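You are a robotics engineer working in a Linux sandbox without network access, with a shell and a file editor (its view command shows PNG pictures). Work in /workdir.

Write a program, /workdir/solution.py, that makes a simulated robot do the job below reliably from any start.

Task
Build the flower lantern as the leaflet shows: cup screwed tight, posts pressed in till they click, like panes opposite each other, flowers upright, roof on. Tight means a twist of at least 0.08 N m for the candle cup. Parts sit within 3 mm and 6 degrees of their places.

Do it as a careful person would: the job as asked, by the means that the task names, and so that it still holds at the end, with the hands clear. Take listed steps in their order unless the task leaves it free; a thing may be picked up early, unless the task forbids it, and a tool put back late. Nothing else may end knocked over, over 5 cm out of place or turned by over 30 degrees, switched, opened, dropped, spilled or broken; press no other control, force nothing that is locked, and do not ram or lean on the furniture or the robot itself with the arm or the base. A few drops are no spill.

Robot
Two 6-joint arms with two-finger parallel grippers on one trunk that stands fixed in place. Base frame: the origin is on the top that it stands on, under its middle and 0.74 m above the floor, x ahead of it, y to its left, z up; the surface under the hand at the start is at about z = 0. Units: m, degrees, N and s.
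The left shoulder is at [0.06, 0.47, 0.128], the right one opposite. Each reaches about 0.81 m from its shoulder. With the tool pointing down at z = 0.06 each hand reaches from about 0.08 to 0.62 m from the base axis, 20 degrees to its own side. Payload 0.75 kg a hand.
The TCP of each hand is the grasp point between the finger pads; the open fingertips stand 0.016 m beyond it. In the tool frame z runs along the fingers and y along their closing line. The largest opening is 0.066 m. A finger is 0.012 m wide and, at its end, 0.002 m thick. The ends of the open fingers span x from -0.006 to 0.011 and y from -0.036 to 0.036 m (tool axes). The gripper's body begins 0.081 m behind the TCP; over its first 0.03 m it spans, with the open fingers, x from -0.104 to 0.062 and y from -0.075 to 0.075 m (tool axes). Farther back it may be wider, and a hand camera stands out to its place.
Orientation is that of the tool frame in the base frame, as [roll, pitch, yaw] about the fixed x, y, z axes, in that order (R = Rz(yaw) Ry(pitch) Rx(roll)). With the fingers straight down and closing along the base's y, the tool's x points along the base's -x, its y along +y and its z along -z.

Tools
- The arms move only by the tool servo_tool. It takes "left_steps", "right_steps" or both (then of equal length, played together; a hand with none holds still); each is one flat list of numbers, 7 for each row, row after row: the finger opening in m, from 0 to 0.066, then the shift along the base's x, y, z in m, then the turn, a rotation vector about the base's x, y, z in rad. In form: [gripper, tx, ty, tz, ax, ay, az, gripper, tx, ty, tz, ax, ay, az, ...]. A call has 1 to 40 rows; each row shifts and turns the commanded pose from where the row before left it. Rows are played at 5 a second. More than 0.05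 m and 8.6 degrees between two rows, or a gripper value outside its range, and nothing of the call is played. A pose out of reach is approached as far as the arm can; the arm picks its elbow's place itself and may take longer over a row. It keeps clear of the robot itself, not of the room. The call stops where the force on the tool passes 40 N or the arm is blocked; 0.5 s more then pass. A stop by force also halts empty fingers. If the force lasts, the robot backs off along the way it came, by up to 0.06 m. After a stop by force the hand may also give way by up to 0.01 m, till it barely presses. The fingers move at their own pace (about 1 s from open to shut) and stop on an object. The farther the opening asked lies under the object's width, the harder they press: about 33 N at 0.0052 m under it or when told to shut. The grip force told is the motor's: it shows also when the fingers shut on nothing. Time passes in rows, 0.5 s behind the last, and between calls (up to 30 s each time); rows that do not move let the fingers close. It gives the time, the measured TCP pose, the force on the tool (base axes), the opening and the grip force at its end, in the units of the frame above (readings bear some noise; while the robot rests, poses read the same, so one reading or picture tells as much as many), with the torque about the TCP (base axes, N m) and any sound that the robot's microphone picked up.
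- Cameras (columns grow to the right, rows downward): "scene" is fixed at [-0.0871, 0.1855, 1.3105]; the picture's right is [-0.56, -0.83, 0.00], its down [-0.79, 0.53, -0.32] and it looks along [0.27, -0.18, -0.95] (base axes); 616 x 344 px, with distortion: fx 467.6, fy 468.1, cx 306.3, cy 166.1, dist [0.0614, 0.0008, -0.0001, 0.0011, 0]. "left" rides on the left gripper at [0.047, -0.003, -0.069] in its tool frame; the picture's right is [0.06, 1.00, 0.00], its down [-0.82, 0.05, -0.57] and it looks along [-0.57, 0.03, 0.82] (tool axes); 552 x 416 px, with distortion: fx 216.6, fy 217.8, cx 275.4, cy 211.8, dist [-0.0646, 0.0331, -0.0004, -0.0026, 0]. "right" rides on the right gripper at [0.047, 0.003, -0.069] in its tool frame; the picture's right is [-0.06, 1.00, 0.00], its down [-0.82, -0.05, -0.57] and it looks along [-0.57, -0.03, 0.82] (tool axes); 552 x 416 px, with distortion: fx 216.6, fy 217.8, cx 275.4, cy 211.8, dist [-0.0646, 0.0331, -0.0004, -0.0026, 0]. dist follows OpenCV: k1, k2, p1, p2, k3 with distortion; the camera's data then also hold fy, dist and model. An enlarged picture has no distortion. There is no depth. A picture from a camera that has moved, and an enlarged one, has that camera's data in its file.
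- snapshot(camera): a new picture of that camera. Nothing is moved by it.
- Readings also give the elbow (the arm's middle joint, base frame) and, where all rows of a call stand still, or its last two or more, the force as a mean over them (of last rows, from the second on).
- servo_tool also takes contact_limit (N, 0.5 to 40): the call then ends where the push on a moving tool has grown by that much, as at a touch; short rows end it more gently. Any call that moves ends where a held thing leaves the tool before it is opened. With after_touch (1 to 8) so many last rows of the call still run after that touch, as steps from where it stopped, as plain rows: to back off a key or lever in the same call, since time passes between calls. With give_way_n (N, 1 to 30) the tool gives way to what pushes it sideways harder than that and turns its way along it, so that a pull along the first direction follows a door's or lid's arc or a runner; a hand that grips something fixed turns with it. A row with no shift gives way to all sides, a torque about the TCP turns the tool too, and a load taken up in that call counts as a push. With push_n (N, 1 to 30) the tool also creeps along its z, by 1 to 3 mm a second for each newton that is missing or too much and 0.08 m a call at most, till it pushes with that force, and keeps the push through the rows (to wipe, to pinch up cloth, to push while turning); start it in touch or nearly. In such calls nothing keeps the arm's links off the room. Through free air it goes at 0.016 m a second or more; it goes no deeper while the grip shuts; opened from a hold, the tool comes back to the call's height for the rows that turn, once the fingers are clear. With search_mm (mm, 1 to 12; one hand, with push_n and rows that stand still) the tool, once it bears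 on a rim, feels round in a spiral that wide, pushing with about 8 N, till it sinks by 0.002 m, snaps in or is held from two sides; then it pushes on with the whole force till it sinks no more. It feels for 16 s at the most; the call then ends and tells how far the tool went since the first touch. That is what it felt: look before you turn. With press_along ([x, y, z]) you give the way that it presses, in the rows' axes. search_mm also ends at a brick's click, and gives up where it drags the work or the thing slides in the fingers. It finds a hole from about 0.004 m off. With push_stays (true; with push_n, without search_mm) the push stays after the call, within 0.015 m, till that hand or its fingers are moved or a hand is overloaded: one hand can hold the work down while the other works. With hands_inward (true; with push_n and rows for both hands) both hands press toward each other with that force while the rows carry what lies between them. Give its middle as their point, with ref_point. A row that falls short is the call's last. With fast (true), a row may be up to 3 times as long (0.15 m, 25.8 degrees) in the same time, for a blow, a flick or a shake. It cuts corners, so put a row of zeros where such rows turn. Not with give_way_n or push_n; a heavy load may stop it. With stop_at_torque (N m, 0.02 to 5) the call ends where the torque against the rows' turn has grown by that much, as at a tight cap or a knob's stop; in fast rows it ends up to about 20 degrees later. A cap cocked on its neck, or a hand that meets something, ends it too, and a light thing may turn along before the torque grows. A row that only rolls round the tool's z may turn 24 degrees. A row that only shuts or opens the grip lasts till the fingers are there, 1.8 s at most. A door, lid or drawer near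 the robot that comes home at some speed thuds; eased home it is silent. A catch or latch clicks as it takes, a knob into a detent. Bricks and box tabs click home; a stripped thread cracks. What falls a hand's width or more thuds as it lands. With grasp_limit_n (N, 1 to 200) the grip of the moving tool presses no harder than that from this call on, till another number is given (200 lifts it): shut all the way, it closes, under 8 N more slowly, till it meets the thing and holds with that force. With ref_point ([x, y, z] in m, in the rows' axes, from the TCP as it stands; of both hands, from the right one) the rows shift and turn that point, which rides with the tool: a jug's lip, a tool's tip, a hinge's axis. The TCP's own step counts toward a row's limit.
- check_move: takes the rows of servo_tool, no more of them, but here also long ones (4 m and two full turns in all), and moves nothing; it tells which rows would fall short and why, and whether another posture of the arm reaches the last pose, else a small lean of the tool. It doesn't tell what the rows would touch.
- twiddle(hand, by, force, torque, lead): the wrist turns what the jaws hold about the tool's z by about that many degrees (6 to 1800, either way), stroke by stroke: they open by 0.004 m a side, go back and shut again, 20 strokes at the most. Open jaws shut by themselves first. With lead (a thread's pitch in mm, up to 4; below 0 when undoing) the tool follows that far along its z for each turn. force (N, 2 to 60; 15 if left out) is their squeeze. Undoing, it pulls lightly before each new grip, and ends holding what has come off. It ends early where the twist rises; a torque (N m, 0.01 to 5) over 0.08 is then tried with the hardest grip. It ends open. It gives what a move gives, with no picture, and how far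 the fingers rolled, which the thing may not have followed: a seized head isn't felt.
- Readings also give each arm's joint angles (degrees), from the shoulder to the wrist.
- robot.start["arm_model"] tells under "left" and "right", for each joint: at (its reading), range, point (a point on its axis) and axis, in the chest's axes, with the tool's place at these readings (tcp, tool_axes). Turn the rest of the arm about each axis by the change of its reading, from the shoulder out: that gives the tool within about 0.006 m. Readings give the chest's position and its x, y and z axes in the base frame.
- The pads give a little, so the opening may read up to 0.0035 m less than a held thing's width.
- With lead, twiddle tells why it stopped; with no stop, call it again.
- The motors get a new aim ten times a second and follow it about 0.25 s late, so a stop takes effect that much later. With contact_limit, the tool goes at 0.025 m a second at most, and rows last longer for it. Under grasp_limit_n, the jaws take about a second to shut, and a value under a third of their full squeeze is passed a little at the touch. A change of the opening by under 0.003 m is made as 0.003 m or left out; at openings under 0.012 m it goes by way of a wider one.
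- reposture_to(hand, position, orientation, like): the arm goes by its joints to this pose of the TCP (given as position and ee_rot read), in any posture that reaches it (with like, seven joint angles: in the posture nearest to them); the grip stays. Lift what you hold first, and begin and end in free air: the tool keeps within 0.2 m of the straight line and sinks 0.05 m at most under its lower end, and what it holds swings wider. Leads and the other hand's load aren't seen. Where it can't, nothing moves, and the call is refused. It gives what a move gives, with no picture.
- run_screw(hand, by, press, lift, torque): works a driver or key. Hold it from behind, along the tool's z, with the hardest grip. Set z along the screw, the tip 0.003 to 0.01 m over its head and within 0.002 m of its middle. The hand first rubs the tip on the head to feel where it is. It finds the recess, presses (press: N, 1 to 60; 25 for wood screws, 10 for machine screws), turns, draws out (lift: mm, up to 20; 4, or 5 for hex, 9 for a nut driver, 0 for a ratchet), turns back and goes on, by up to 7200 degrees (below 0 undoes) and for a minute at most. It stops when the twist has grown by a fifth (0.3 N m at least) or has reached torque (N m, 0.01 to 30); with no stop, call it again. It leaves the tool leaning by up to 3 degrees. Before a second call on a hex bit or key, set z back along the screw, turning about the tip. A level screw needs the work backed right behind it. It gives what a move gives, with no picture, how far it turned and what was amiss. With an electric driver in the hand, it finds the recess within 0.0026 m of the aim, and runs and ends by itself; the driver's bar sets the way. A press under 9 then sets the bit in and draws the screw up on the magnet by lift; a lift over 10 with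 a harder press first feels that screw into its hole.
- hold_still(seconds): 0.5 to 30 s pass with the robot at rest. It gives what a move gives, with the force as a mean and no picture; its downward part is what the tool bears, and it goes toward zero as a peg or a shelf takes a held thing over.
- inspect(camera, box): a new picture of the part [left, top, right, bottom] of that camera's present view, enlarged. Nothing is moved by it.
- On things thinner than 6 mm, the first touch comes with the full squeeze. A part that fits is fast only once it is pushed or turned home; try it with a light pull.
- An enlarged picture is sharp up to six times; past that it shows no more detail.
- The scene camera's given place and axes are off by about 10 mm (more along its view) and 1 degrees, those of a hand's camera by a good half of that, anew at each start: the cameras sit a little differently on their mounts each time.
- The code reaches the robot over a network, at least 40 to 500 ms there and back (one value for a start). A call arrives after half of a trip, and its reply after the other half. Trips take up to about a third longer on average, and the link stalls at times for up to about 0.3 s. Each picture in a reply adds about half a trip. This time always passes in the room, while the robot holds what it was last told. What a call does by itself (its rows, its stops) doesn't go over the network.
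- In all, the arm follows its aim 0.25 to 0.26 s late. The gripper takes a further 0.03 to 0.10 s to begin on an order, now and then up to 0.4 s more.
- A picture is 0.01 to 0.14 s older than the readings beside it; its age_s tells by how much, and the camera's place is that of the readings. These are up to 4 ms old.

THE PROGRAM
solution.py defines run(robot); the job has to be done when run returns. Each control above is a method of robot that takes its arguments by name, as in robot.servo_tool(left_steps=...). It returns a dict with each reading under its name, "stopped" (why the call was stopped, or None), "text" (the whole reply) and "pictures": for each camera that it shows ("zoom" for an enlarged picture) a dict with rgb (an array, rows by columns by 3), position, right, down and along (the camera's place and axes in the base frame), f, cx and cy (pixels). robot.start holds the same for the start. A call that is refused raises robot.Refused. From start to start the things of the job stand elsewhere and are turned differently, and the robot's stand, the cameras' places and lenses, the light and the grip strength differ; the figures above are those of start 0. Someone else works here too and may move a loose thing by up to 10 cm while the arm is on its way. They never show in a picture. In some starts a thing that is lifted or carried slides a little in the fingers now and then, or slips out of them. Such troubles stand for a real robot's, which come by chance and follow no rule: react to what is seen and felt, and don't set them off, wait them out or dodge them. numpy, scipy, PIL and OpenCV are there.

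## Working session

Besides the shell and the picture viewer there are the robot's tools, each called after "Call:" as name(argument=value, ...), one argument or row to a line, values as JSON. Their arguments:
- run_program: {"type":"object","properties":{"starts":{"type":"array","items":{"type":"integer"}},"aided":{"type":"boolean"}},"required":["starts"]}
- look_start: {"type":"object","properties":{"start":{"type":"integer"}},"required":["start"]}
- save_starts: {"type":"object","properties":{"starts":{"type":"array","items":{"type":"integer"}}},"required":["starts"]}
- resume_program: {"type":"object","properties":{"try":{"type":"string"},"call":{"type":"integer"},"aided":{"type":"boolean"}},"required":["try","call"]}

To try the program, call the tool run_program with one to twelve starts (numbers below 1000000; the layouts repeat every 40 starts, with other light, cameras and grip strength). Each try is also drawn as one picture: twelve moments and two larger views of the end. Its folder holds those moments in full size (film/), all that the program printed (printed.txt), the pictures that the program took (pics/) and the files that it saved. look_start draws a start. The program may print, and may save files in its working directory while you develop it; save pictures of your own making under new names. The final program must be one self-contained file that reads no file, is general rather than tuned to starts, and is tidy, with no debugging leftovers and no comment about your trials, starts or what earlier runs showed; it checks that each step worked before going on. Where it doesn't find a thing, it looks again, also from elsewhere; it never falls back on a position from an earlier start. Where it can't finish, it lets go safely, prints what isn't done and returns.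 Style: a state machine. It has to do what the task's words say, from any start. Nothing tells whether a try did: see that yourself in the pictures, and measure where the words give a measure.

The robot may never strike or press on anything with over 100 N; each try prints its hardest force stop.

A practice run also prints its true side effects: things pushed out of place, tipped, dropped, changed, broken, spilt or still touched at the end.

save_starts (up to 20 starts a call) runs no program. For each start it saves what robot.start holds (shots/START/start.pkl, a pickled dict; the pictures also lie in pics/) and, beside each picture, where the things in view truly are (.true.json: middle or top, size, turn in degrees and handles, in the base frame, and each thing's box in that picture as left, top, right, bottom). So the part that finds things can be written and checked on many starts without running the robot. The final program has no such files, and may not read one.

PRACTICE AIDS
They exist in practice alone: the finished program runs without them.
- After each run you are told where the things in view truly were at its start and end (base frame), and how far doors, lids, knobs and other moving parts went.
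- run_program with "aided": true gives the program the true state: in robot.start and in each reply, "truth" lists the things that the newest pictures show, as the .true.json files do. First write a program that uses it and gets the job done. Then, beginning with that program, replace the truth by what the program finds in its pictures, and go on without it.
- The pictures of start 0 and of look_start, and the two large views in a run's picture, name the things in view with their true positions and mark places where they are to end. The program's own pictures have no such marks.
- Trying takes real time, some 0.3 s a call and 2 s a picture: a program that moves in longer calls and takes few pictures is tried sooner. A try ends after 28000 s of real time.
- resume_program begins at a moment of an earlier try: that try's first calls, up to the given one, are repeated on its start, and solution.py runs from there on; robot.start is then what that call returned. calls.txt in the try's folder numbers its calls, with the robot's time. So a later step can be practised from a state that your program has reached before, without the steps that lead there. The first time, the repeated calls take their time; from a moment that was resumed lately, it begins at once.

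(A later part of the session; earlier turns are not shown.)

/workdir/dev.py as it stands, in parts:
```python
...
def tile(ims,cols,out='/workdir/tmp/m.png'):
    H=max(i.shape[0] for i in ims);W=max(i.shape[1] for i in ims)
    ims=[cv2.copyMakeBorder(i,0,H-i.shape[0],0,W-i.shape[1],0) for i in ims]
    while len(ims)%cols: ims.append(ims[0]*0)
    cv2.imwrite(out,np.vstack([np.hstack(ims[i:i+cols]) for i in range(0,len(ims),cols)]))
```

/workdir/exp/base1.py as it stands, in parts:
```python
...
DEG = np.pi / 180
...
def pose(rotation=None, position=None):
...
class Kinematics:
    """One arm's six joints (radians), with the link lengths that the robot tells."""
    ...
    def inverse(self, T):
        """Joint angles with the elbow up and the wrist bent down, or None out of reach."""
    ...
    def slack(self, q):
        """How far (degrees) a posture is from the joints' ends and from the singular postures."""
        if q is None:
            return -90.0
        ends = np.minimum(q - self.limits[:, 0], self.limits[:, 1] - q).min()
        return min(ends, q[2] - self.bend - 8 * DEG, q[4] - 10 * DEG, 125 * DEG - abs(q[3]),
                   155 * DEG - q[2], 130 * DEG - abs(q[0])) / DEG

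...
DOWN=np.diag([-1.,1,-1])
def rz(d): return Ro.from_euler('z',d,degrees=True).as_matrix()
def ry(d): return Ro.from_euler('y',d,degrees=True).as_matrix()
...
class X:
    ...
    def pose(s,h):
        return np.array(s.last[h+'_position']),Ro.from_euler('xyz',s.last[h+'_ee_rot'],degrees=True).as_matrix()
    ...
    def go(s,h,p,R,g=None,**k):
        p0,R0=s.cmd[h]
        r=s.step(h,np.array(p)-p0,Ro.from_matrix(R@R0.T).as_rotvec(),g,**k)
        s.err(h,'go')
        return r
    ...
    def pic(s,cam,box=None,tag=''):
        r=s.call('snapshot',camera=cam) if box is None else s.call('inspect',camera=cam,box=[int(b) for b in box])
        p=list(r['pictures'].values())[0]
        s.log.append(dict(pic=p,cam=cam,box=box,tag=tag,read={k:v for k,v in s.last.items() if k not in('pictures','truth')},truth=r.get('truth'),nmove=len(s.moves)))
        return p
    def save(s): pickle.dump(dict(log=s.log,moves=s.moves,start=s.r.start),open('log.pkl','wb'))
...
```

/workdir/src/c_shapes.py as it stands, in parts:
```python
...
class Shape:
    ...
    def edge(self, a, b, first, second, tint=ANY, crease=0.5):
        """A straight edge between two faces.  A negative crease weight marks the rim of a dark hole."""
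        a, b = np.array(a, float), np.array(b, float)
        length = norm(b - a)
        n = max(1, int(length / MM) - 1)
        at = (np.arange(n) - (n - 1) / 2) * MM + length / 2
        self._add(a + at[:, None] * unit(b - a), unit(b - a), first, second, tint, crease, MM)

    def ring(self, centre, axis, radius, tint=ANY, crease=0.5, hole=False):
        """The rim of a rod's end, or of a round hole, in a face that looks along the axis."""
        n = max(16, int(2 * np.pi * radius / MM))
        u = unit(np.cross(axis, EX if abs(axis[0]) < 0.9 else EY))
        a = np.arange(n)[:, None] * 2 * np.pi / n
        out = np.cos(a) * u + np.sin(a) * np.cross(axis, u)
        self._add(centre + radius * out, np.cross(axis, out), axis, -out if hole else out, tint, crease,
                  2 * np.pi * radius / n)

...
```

View /workdir/tmp/m.png

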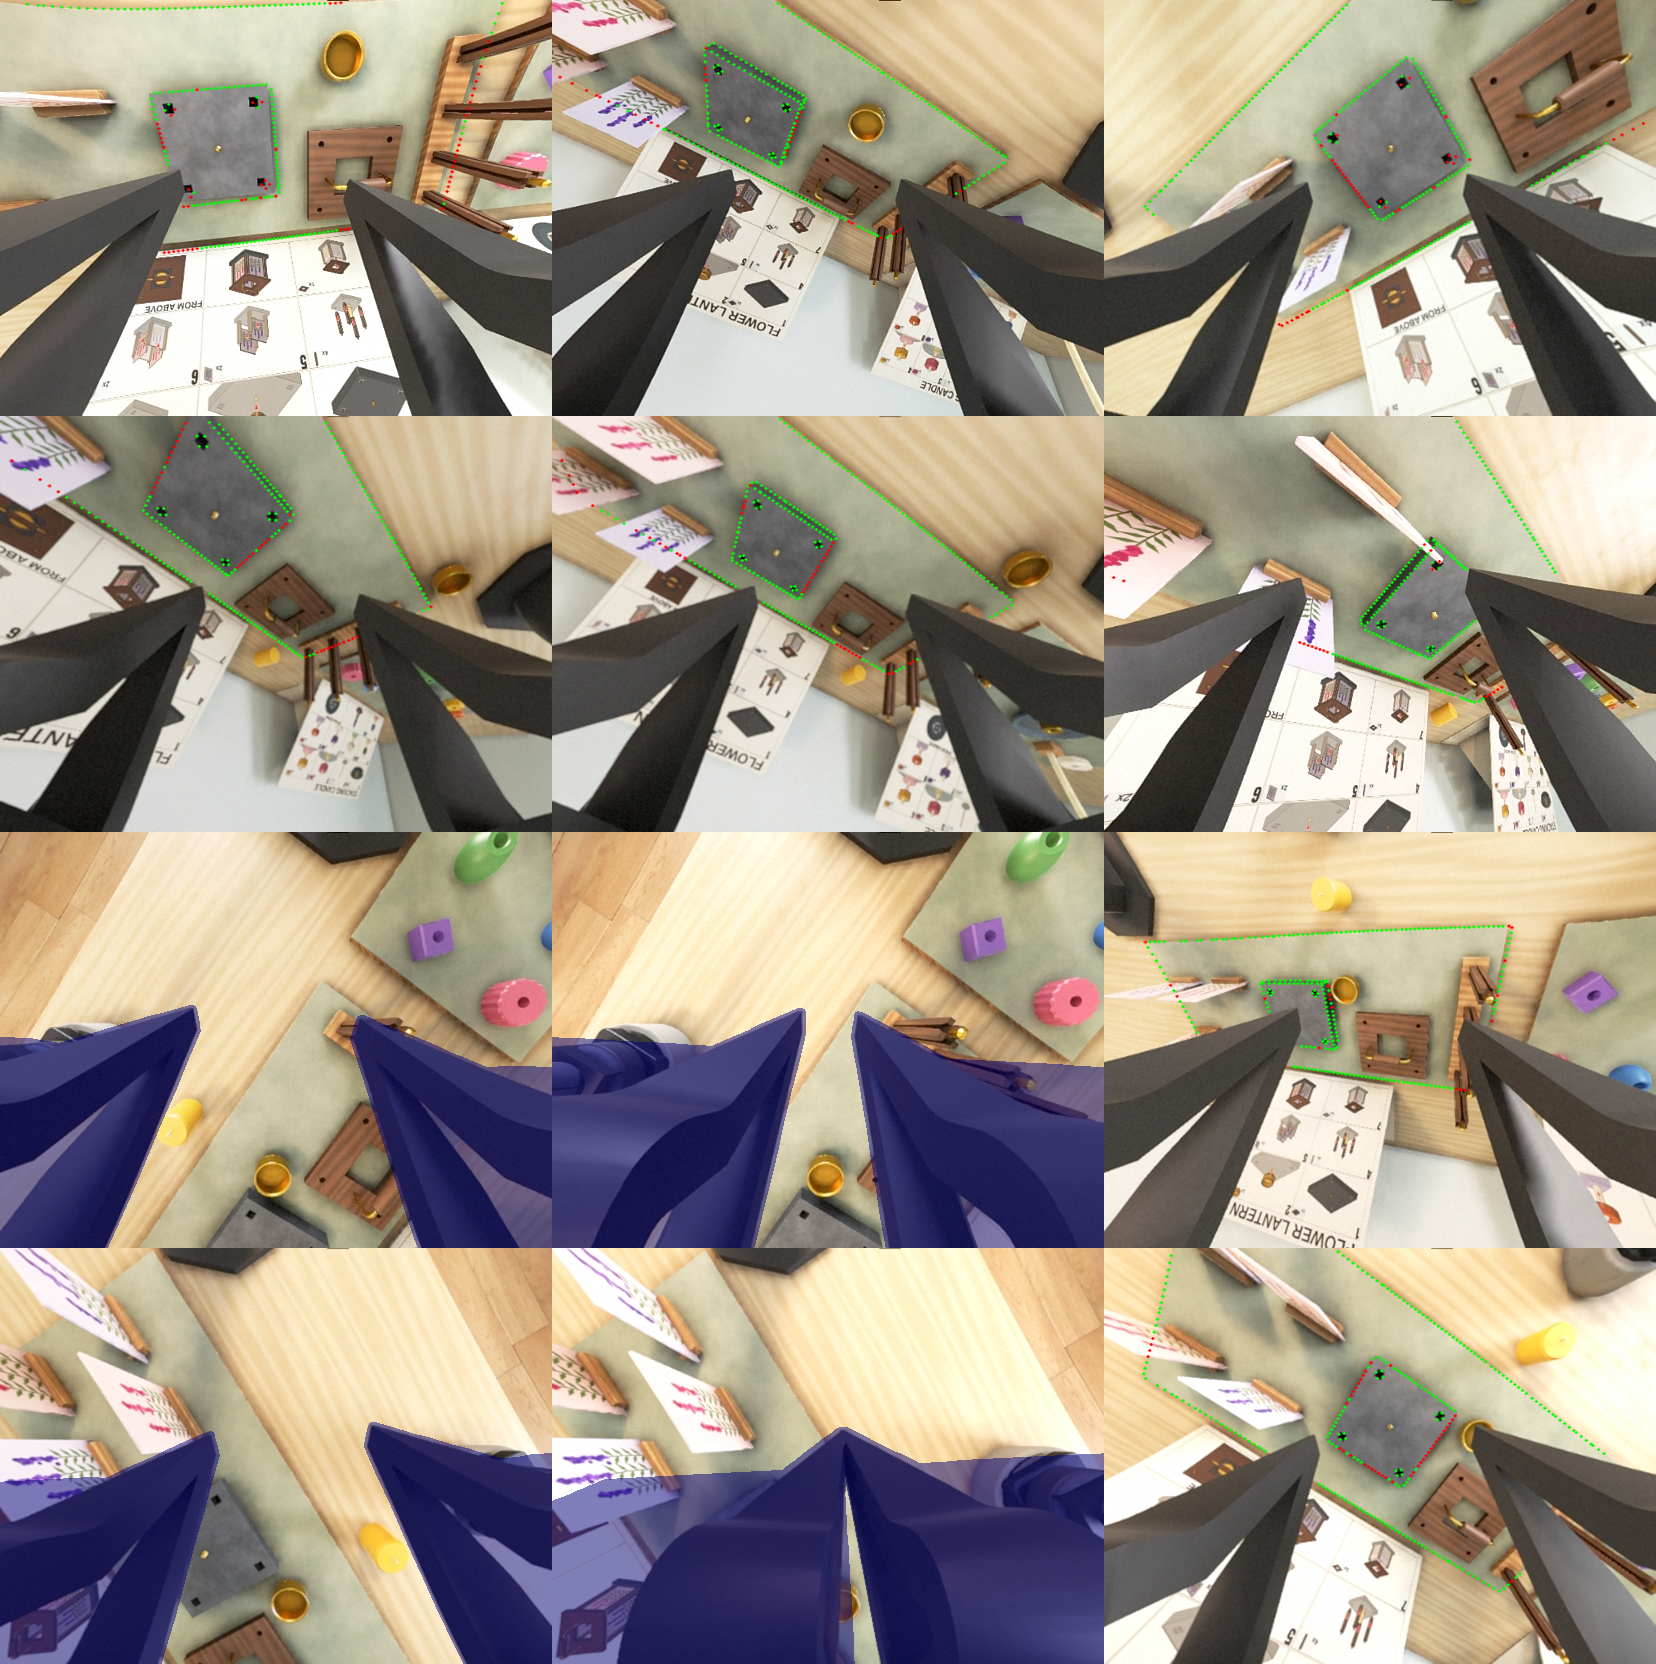

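```bash
cd /workdir; sed -i 's/n = max(1, int(length \/ MM) - 1)/n = max(1, int(length \/ MM - 0.537))/; s/n = max(16, int(2 \* np.pi \* radius \/ MM))/n = max(16, int(2 * np.pi * radius \/ MM))/' src/c_shapes.py
cat exp/base1.py | sed 's/^        s.err(h,.go.)/        pass/' > exp/base2.py; cp exp/base2.py solution.py; cat >> solution.py <<'E'
def run(robot):
    x=X(robot)
    T={}
    for t in robot.start['truth']: T.setdefault(t['name'],t)
    pl=np.array(T['lantern plinth']['centre'])*[1,1,0]
    K={h:Kinematics(robot.start,h) for h in x.g}
    for h,sg in(('left',1),('right',-1)):
        x.cmd[h]=(x.cmd[h][0],DOWN)
        x.go(h,[0.22,0.32*sg,0.3],DOWN)
    def see(h,tag,target,d,az,el,zoom):
        R=rz(az)@ry(el+12-55.2)@DOWN
        v=rz(az)@np.array([np.cos(el*DEG),0,-np.sin(el*DEG)])
        R=rz(az)@ry(el-12-55.2)@DOWN
        p=np.array(target)-d*v-R@np.array([0.047,0,-0.069])
        up=p.copy(); up[2]=max(p[2],0.23)
        if min(K[h].slack(K[h].inverse(pose(R,q))) for q in(p,up))<2: print('skip',tag,az,el); return
        p0,R0=x.cmd[h]; x.go(h,[p0[0],p0[1],max(p0[2],0.23)],R0); x.go(h,up,R); x.go(h,p,R,tail=6)
        x.pic(h,tag=tag); w,hh=276/zoom,208/zoom
        x.pic(h,[275-w,160-hh,275+w,160+hh],tag=tag+'z')
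    h='left'
    x.go(h,[0.16,0.15,0.2],rz(-60)@ry(30)@DOWN,tail=4); x.pic(h,tag='finger'); x.pic(h,[138,90,414,298],tag='fingerz')
    for az,el in((-60,50),(-20,45),(-90,70),(10,65),(-45,35)): see(h,'plinth',pl+[0,0,0.03],0.22,az,el,1.8)
    for az,el in((-90,60),(-10,45),(-50,40),(-20,70),(-80,45)): see(h,'roof',T['lantern roof']['centre'],0.26,az,el,2)
    for az,el in((-90,60),(0,45),(-30,20),(-20,70)): see(h,'cup',T['candle cup']['centre'],0.2 if el>30 else 0.25,az,el,4)
    for az,el in((-90,60),(-60,45),(-120,60)): see(h,'candle',T['beeswax candle']['centre'],0.22,az,el,3)
    for az,el in((-90,35),(-50,40),(30,40),(60,35),(90,50)): see(h,'post',pl+[-0.055,0.305,0.08],0.24,az,el,1.7)
    for az,el in((-60,30),(-20,50)): see(h,'posttop',pl+[-0.085,0.305,0.14],0.14,az,el,5)
    x.go(h,[0.22,0.32,0.3],DOWN)
    h='right'
    x.go(h,[0.16,-0.15,0.2],rz(60)@ry(30)@DOWN,tail=4); x.pic(h,tag='finger'); x.pic(h,[138,90,414,298],tag='fingerz')
    for az,el in((90,45),(50,40),(20,45),(120,40),(0,60),(-20,50)): see(h,'pane',pl+[-0.06,-0.28,0.05],0.24,az,el,2)
    for az,el in((90,40),(60,40)): see(h,'stand',pl+[-0.06,-0.315,0.02],0.18,az,el,5)
    for az,el in((60,50),(20,45),(90,70)): see(h,'plinth',pl+[0,0,0.03],0.24,az,el,1.8)
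    x.save()
E
```

```text
(no output)
```

Call:
run_program(
  starts=[25],
  aided=true,
)

```text
start 25: the program ran to its end; ended at 242 s after 174 calls; force stops 0; side effects: none; picture: runs/008_start25/film.png
truly, at the start (base frame, m): lantern plinth middle [0.313, -0.1, 0.025], turned -90.0 degrees; beeswax candle middle [0.126, 0.004, 0.032], turned -155.0 degrees; lavender pane middle [0.373, -0.255, 0.067], turned -90.0 degrees; heather pane middle [0.373, -0.38, 0.067], turned -90.0 degrees; heather pane middle [0.253, -0.255, 0.067], turned -90.0 degrees; lavender pane middle [0.253, -0.38, 0.067], turned -90.0 degrees; lantern roof middle [0.368, 0.08, 0.04], turned -90.0 degrees; candle cup middle [0.258, 0.007, 0.024], turned -95.0 degrees; grooved post middle [0.228, 0.205, 0.081], turned -90.0 degrees; grooved post middle [0.288, 0.205, 0.081], turned -90.0 degrees; grooved post middle [0.348, 0.205, 0.081], turned -90.0 degrees; grooved post middle [0.408, 0.205, 0.081], turned -90.0 degrees; flower lantern work board middle [0.313, -0.1, 0.014], turned -90.0 degrees; flower lantern leaflet middle [0.569, -0.132, 0.133], turned -91.0 degrees; pink fluted bead middle [0.383, 0.35, 0.023], turned -90.0 degrees; purple square bead middle [0.253, 0.35, 0.024], turned -42.0 degrees
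truly, at the end (base frame, m): lantern plinth middle [0.313, -0.1, 0.025], turned -90.0 degrees; beeswax candle middle [0.126, 0.004, 0.032], turned -155.0 degrees; lavender pane middle [0.373, -0.255, 0.067], turned -90.0 degrees; heather pane middle [0.373, -0.38, 0.067], turned -90.0 degrees; heather pane middle [0.253, -0.255, 0.067], turned -90.0 degrees; lavender pane middle [0.253, -0.38, 0.067], turned -90.0 degrees; lantern roof middle [0.368, 0.08, 0.04], turned -90.0 degrees; candle cup middle [0.258, 0.007, 0.024], turned -95.0 degrees; grooved post middle [0.228, 0.205, 0.081], turned -90.0 degrees; grooved post middle [0.288, 0.205, 0.081], turned -90.0 degrees; grooved post middle [0.348, 0.205, 0.081], turned -90.0 degrees; grooved post middle [0.408, 0.205, 0.081], turned -90.0 degrees; flower lantern work board middle [0.313, -0.1, 0.014], turned -90.0 degrees; flower lantern leaflet middle [0.569, -0.132, 0.133], turned -91.0 degrees; purple square bead middle [0.253, 0.35, 0.024], turned -42.0 degrees; green ball bead middle [0.243, 0.45, 0.029], turned -90.0 degrees
skip plinth -90 70
skip plinth 10 65
```

```bash
cd /workdir; cat > tmp/a5.py <<'E'
import sys; sys.path.insert(0,'/workdir')
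from dev import *
D=pickle.load(open(sorted(glob.glob('runs/*_start25/log.pkl'))[-1],'rb'))
L=[l for l in D['log'] if l['tag'].endswith('z')]
print([l['tag'] for l in L])
g=lambda t,i:[l for l in L if l['tag']==t+'z'][i]['pic']['rgb'][:,:,::-1].copy()
tile([g('cup',1),g('cup',-2),g('candle',1),g('post',0),g('posttop',0),g('roof',2),g('stand',0),g('stand',-1),g('pane',1)],3)
E
python3 tmp/a5.py
```

```text
['fingerz', 'plinthz', 'plinthz', 'plinthz', 'roofz', 'roofz', 'roofz', 'roofz', 'roofz', 'cupz', 'cupz', 'cupz', 'cupz', 'candlez', 'candlez', 'candlez', 'postz', 'postz', 'postz', 'postz', 'postz', 'posttopz', 'posttopz', 'fingerz', 'panez', 'panez', 'panez', 'panez', 'panez', 'panez', 'standz', 'standz', 'plinthz', 'plinthz', 'plinthz']
```

View /workdir/tmp/m.png

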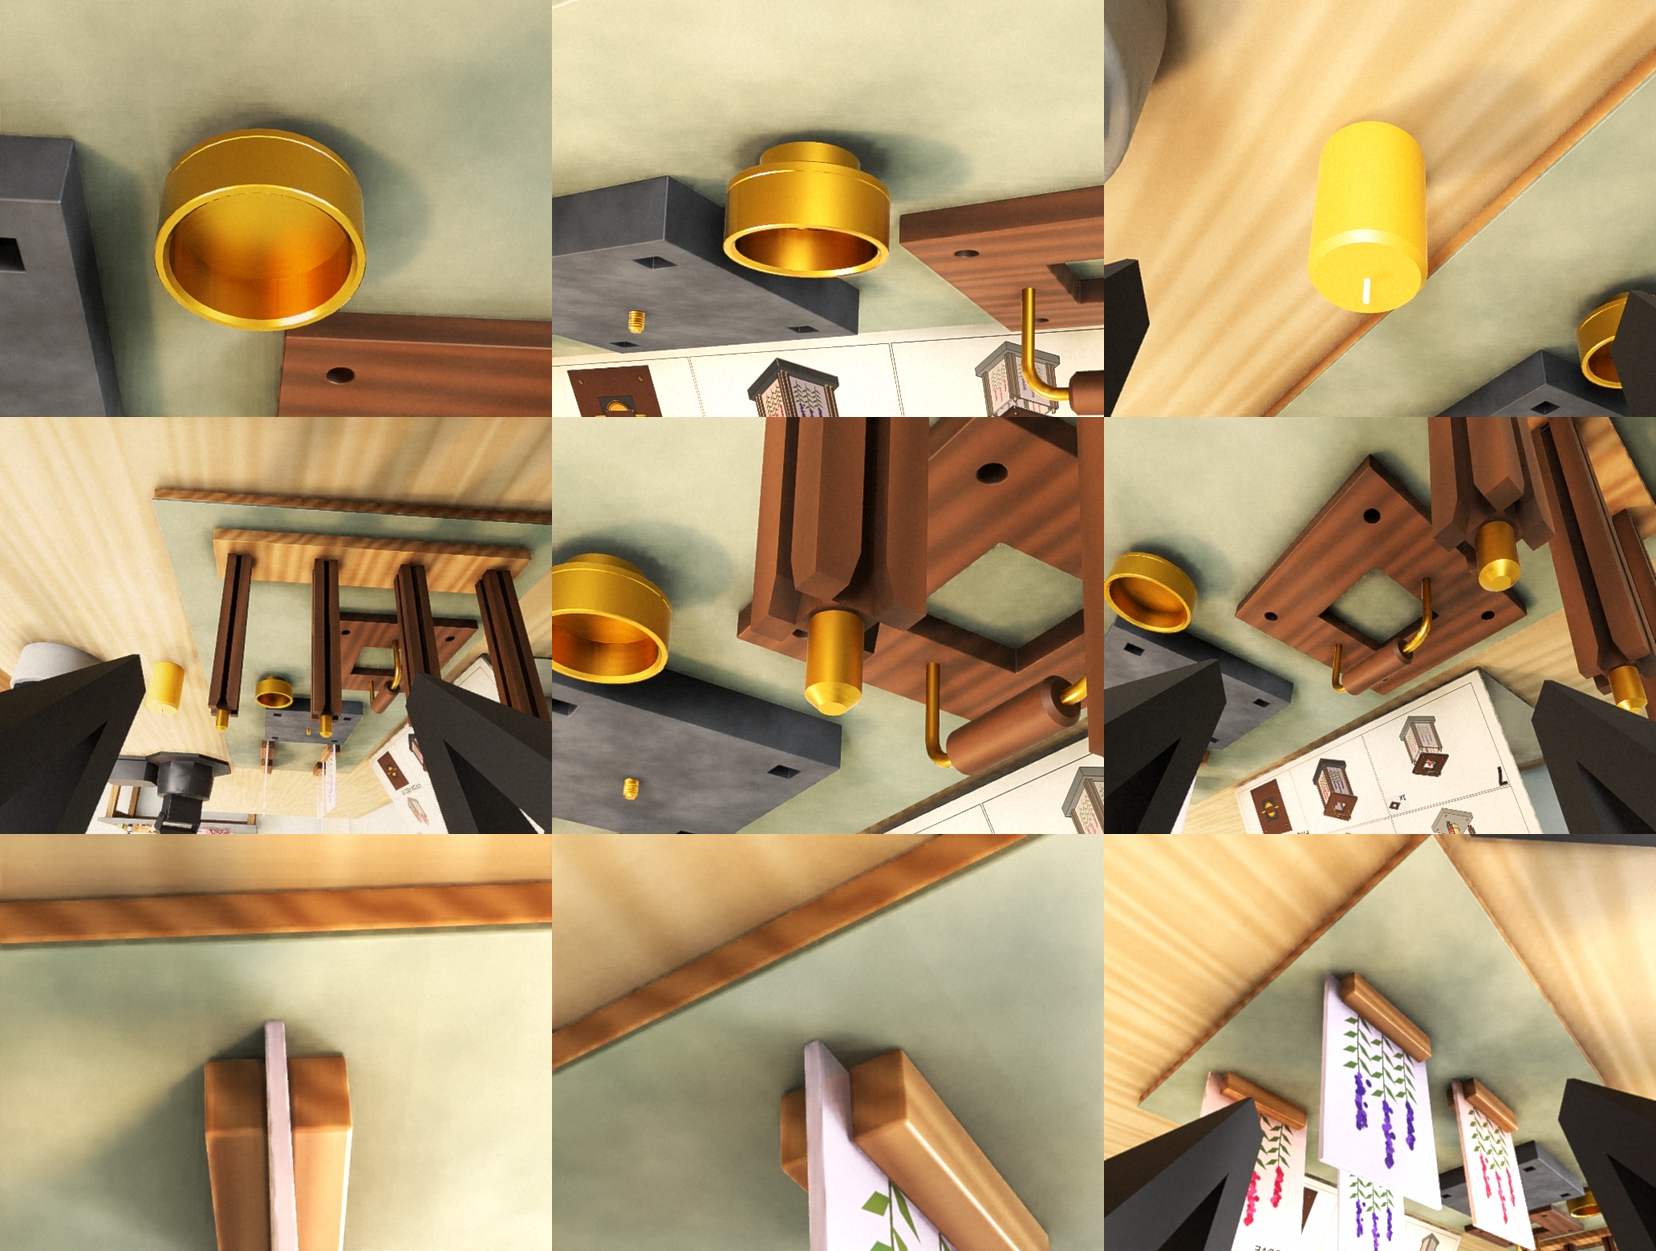

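```bash
cd /workdir; ls; ls src exp tmp runs; wc -l src/*.py dev.py exp/*.py; cat src/a_geometry.py src/b_kinematics.py
```

```text
dev.py
exp
pics
runs
shots
solution.py
src
start0
tmp
exp:
base1.py
base2.py
lib0.py

runs:
002_start1
004_start8
005_start3
006_start12
006_start25
006_start3
007_start3
007_start45
008_start25

src:
a_geometry.py
b_kinematics.py
c_shapes.py
d_things.py
e_vision.py

tmp:
a1.py
a2.py
a3.py
a4.py
a5.py
fing.py
fing2.py
kin.pkl
kin1.py
m.png
mont.py
s3.py
sc0.png
sc12.png
sc24.png
sc36.png
survey.py
survey2.py
  116 src/a_geometry.py
   75 src/b_kinematics.py
  128 src/c_shapes.py
   54 src/d_things.py
  242 src/e_vision.py
   25 dev.py
  248 exp/base1.py
  248 exp/base2.py
   57 exp/lib0.py
 1193 total
"""Builds the flower lantern with two arms, guided by the hand cameras.

Every part is found by fitting its edges to pictures.  The same fits calibrate the arms as the job
goes on.  A planner picks the hand and the grasp for each part, and a state machine works through the
leaflet's steps and checks each of them.  Lengths are in metres, poses are 4 x 4 matrices.
"""
import itertools

import cv2
import numpy as np
from scipy.ndimage import gaussian_filter1d
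from scipy.spatial.transform import Rotation

MM = 1e-3
DEG = np.pi / 180
EX, EY, EZ = np.eye(3)


# ---------------------------------------------------------------- poses

def unit(v):
    v = np.asarray(v, float)
    return v / (np.linalg.norm(v, axis=-1, keepdims=True) + 1e-12)


def norm(v):
    return float(np.linalg.norm(v))


def pose(rotation=None, position=None):
    T = np.eye(4)
    if rotation is not None:
        T[:3, :3] = rotation
    if position is not None:
        T[:3, 3] = position
    return T


def shift(x=0.0, y=0.0, z=0.0):
    return pose(position=(x, y, z))


def rodrigues(vector):
    return cv2.Rodrigues(np.array(vector, float))[0]


def rotvec(R):
    return Rotation.from_matrix(R[:3, :3]).as_rotvec()


def turn(axis, degrees):
    return pose(rodrigues(unit(axis) * degrees * DEG))


def inv(T):
    return pose(T[:3, :3].T, -T[:3, :3].T @ T[:3, 3])


def apply(T, points):
    return np.asarray(points, float) @ T[:3, :3].T + T[:3, 3]


def nudge(six):
    """The pose made of a shift and a rotation vector."""
    return pose(rodrigues(six[3:]), six[:3])


def as_six(T):
    return np.r_[T[:3, 3], rotvec(T)]


def moved(T, offset):
    """T shifted along the base's axes."""
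    return pose(T[:3, :3], T[:3, 3] + offset)


def blend(A, B, share):
    return pose(rodrigues(rotvec(B @ inv(A)) * share) @ A[:3, :3], A[:3, 3] + (B[:3, 3] - A[:3, 3]) * share)


def apart(A, B):
    """Distance and angle (degrees) between two poses."""
    return norm(A[:3, 3] - B[:3, 3]), norm(rotvec(A[:3, :3] @ B[:3, :3].T)) / DEG


def angle(u, v):
    return float(np.arccos(np.clip(unit(u) @ unit(v), -1, 1))) / DEG


def heading(v):
    return float(np.arctan2(v[1], v[0])) / DEG


def align(u, v):
    """The least rotation that takes direction u to direction v."""
    axis = np.cross(u, v)
    if norm(axis) < 1e-9:
        axis = np.cross(u, EX if abs(unit(u)[0]) < 0.9 else EY)
    return turn(axis, angle(u, v))


def frame(z, y):
    """The orientation with this z axis whose y axis is nearest to the given one."""
    z = unit(z)
    x = unit(np.cross(y, z))
    return np.column_stack([x, np.cross(z, x), z])


def skew(v):
    return np.array([[0, -v[2], v[1]], [v[2], 0, -v[0]], [-v[1], v[0], 0.0]])


def spread(position, degrees):
    """Covariance of a pose from its standard deviations."""
    return np.diag(np.r_[np.ones(3) * position, np.ones(3) * degrees * DEG] ** 2)


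# ---------------------------------------------------------------- arm kinematics

def _about_y(a):
    c, s = np.cos(a), np.sin(a)
    return np.array([[c, 0, s], [0, 1, 0], [-s, 0, c]])


def _about_z(a):
    c, s = np.cos(a), np.sin(a)
    return np.array([[c, -s, 0], [s, c, 0], [0, 0, 1]])


class Kinematics:
    """One arm's six joints (radians), with the link lengths that the robot tells."""

    JOINTS = [0, 1, 3, 4, 5, 6]

    def __init__(self, start, hand):
        model = start['arm_model'][hand]
        points, axes = np.array(model['point']), np.array(model['axis'])
        self.sense = np.sign(axes[0][2])
        self.shoulder = np.round(points[1] + start['chest position'], 3)
        self.upper = norm(points[3] - points[1])
        self.fore = norm(points[5] - points[3])
        self.hand = norm(model['tcp'] - points[5])
        link = points[3] - points[1]
        outward = np.cross(axes[1], EZ)
        self.bend = np.arctan2(link @ outward, link[2]) - model['at'][1] * DEG
        self.limits = np.array(model['range'])[self.JOINTS] * DEG

    def chain(self, q):
        """The tool's pose, and a point and the axis of every joint."""
        R1 = _about_z(self.sense * q[0])
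        elbow = self.shoulder + R1 @ _about_y(q[1] + self.bend)[:, 2] * self.upper
        R3 = R1 @ _about_y(q[1] + q[2])
        wrist = elbow + R3[:, 2] * self.fore
        R4 = R3 @ _about_z(self.sense * q[3])
        R6 = R4 @ _about_y(q[4]) @ _about_z(self.sense * q[5])
        points = np.array([self.shoulder, self.shoulder, elbow, wrist, wrist, wrist])
        axes = np.array([self.sense * EZ, R1[:, 1], R1[:, 1], self.sense * R3[:, 2], R4[:, 1], self.sense * R6[:, 2]])
        return pose(R6, wrist + R6[:, 2] * self.hand), points, axes

    def forward(self, q):
        return self.chain(q)[0]

    def jacobian(self, q):
        """Shift of the TCP and turn of the tool, in base axes, for each joint."""
        T, points, axes = self.chain(q)
        return np.vstack([np.cross(axes, T[:3, 3] - points).T, axes.T])

    def inverse(self, T):
        """Joint angles with the elbow up and the wrist bent down, or None out of reach."""
        w = T[:3, 3] - T[:3, 2] * self.hand - self.shoulder
        reach = norm(w)
        cosine = (reach ** 2 - self.upper ** 2 - self.fore ** 2) / (2 * self.upper * self.fore)
        if abs(cosine) >= 1:
            return None
        knee = np.arccos(cosine)
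        lean = np.arctan2(np.hypot(w[0], w[1]), w[2]) - np.arctan2(self.fore * np.sin(knee),
                                                                   self.upper + self.fore * cosine)
        swing = np.arctan2(w[1], w[0])
        W = (_about_z(swing) @ _about_y(lean + knee)).T @ T[:3, :3]
        return np.array([self.sense * swing, lean - self.bend, knee + self.bend,
                         self.sense * np.arctan2(W[1, 2], W[0, 2]), np.arccos(np.clip(W[2, 2], -1, 1)),
                         self.sense * np.arctan2(W[2, 1], -W[2, 0])])

    def slack(self, q):
        """How far (degrees) a posture is from the joints' ends and from the singular postures."""
        if q is None:
            return -90.0
        ends = np.minimum(q - self.limits[:, 0], self.limits[:, 1] - q).min()
        return min(ends, q[2] - self.bend - 8 * DEG, q[4] - 10 * DEG, 125 * DEG - abs(q[3]),
                   155 * DEG - q[2], 130 * DEG - abs(q[0])) / DEG
```

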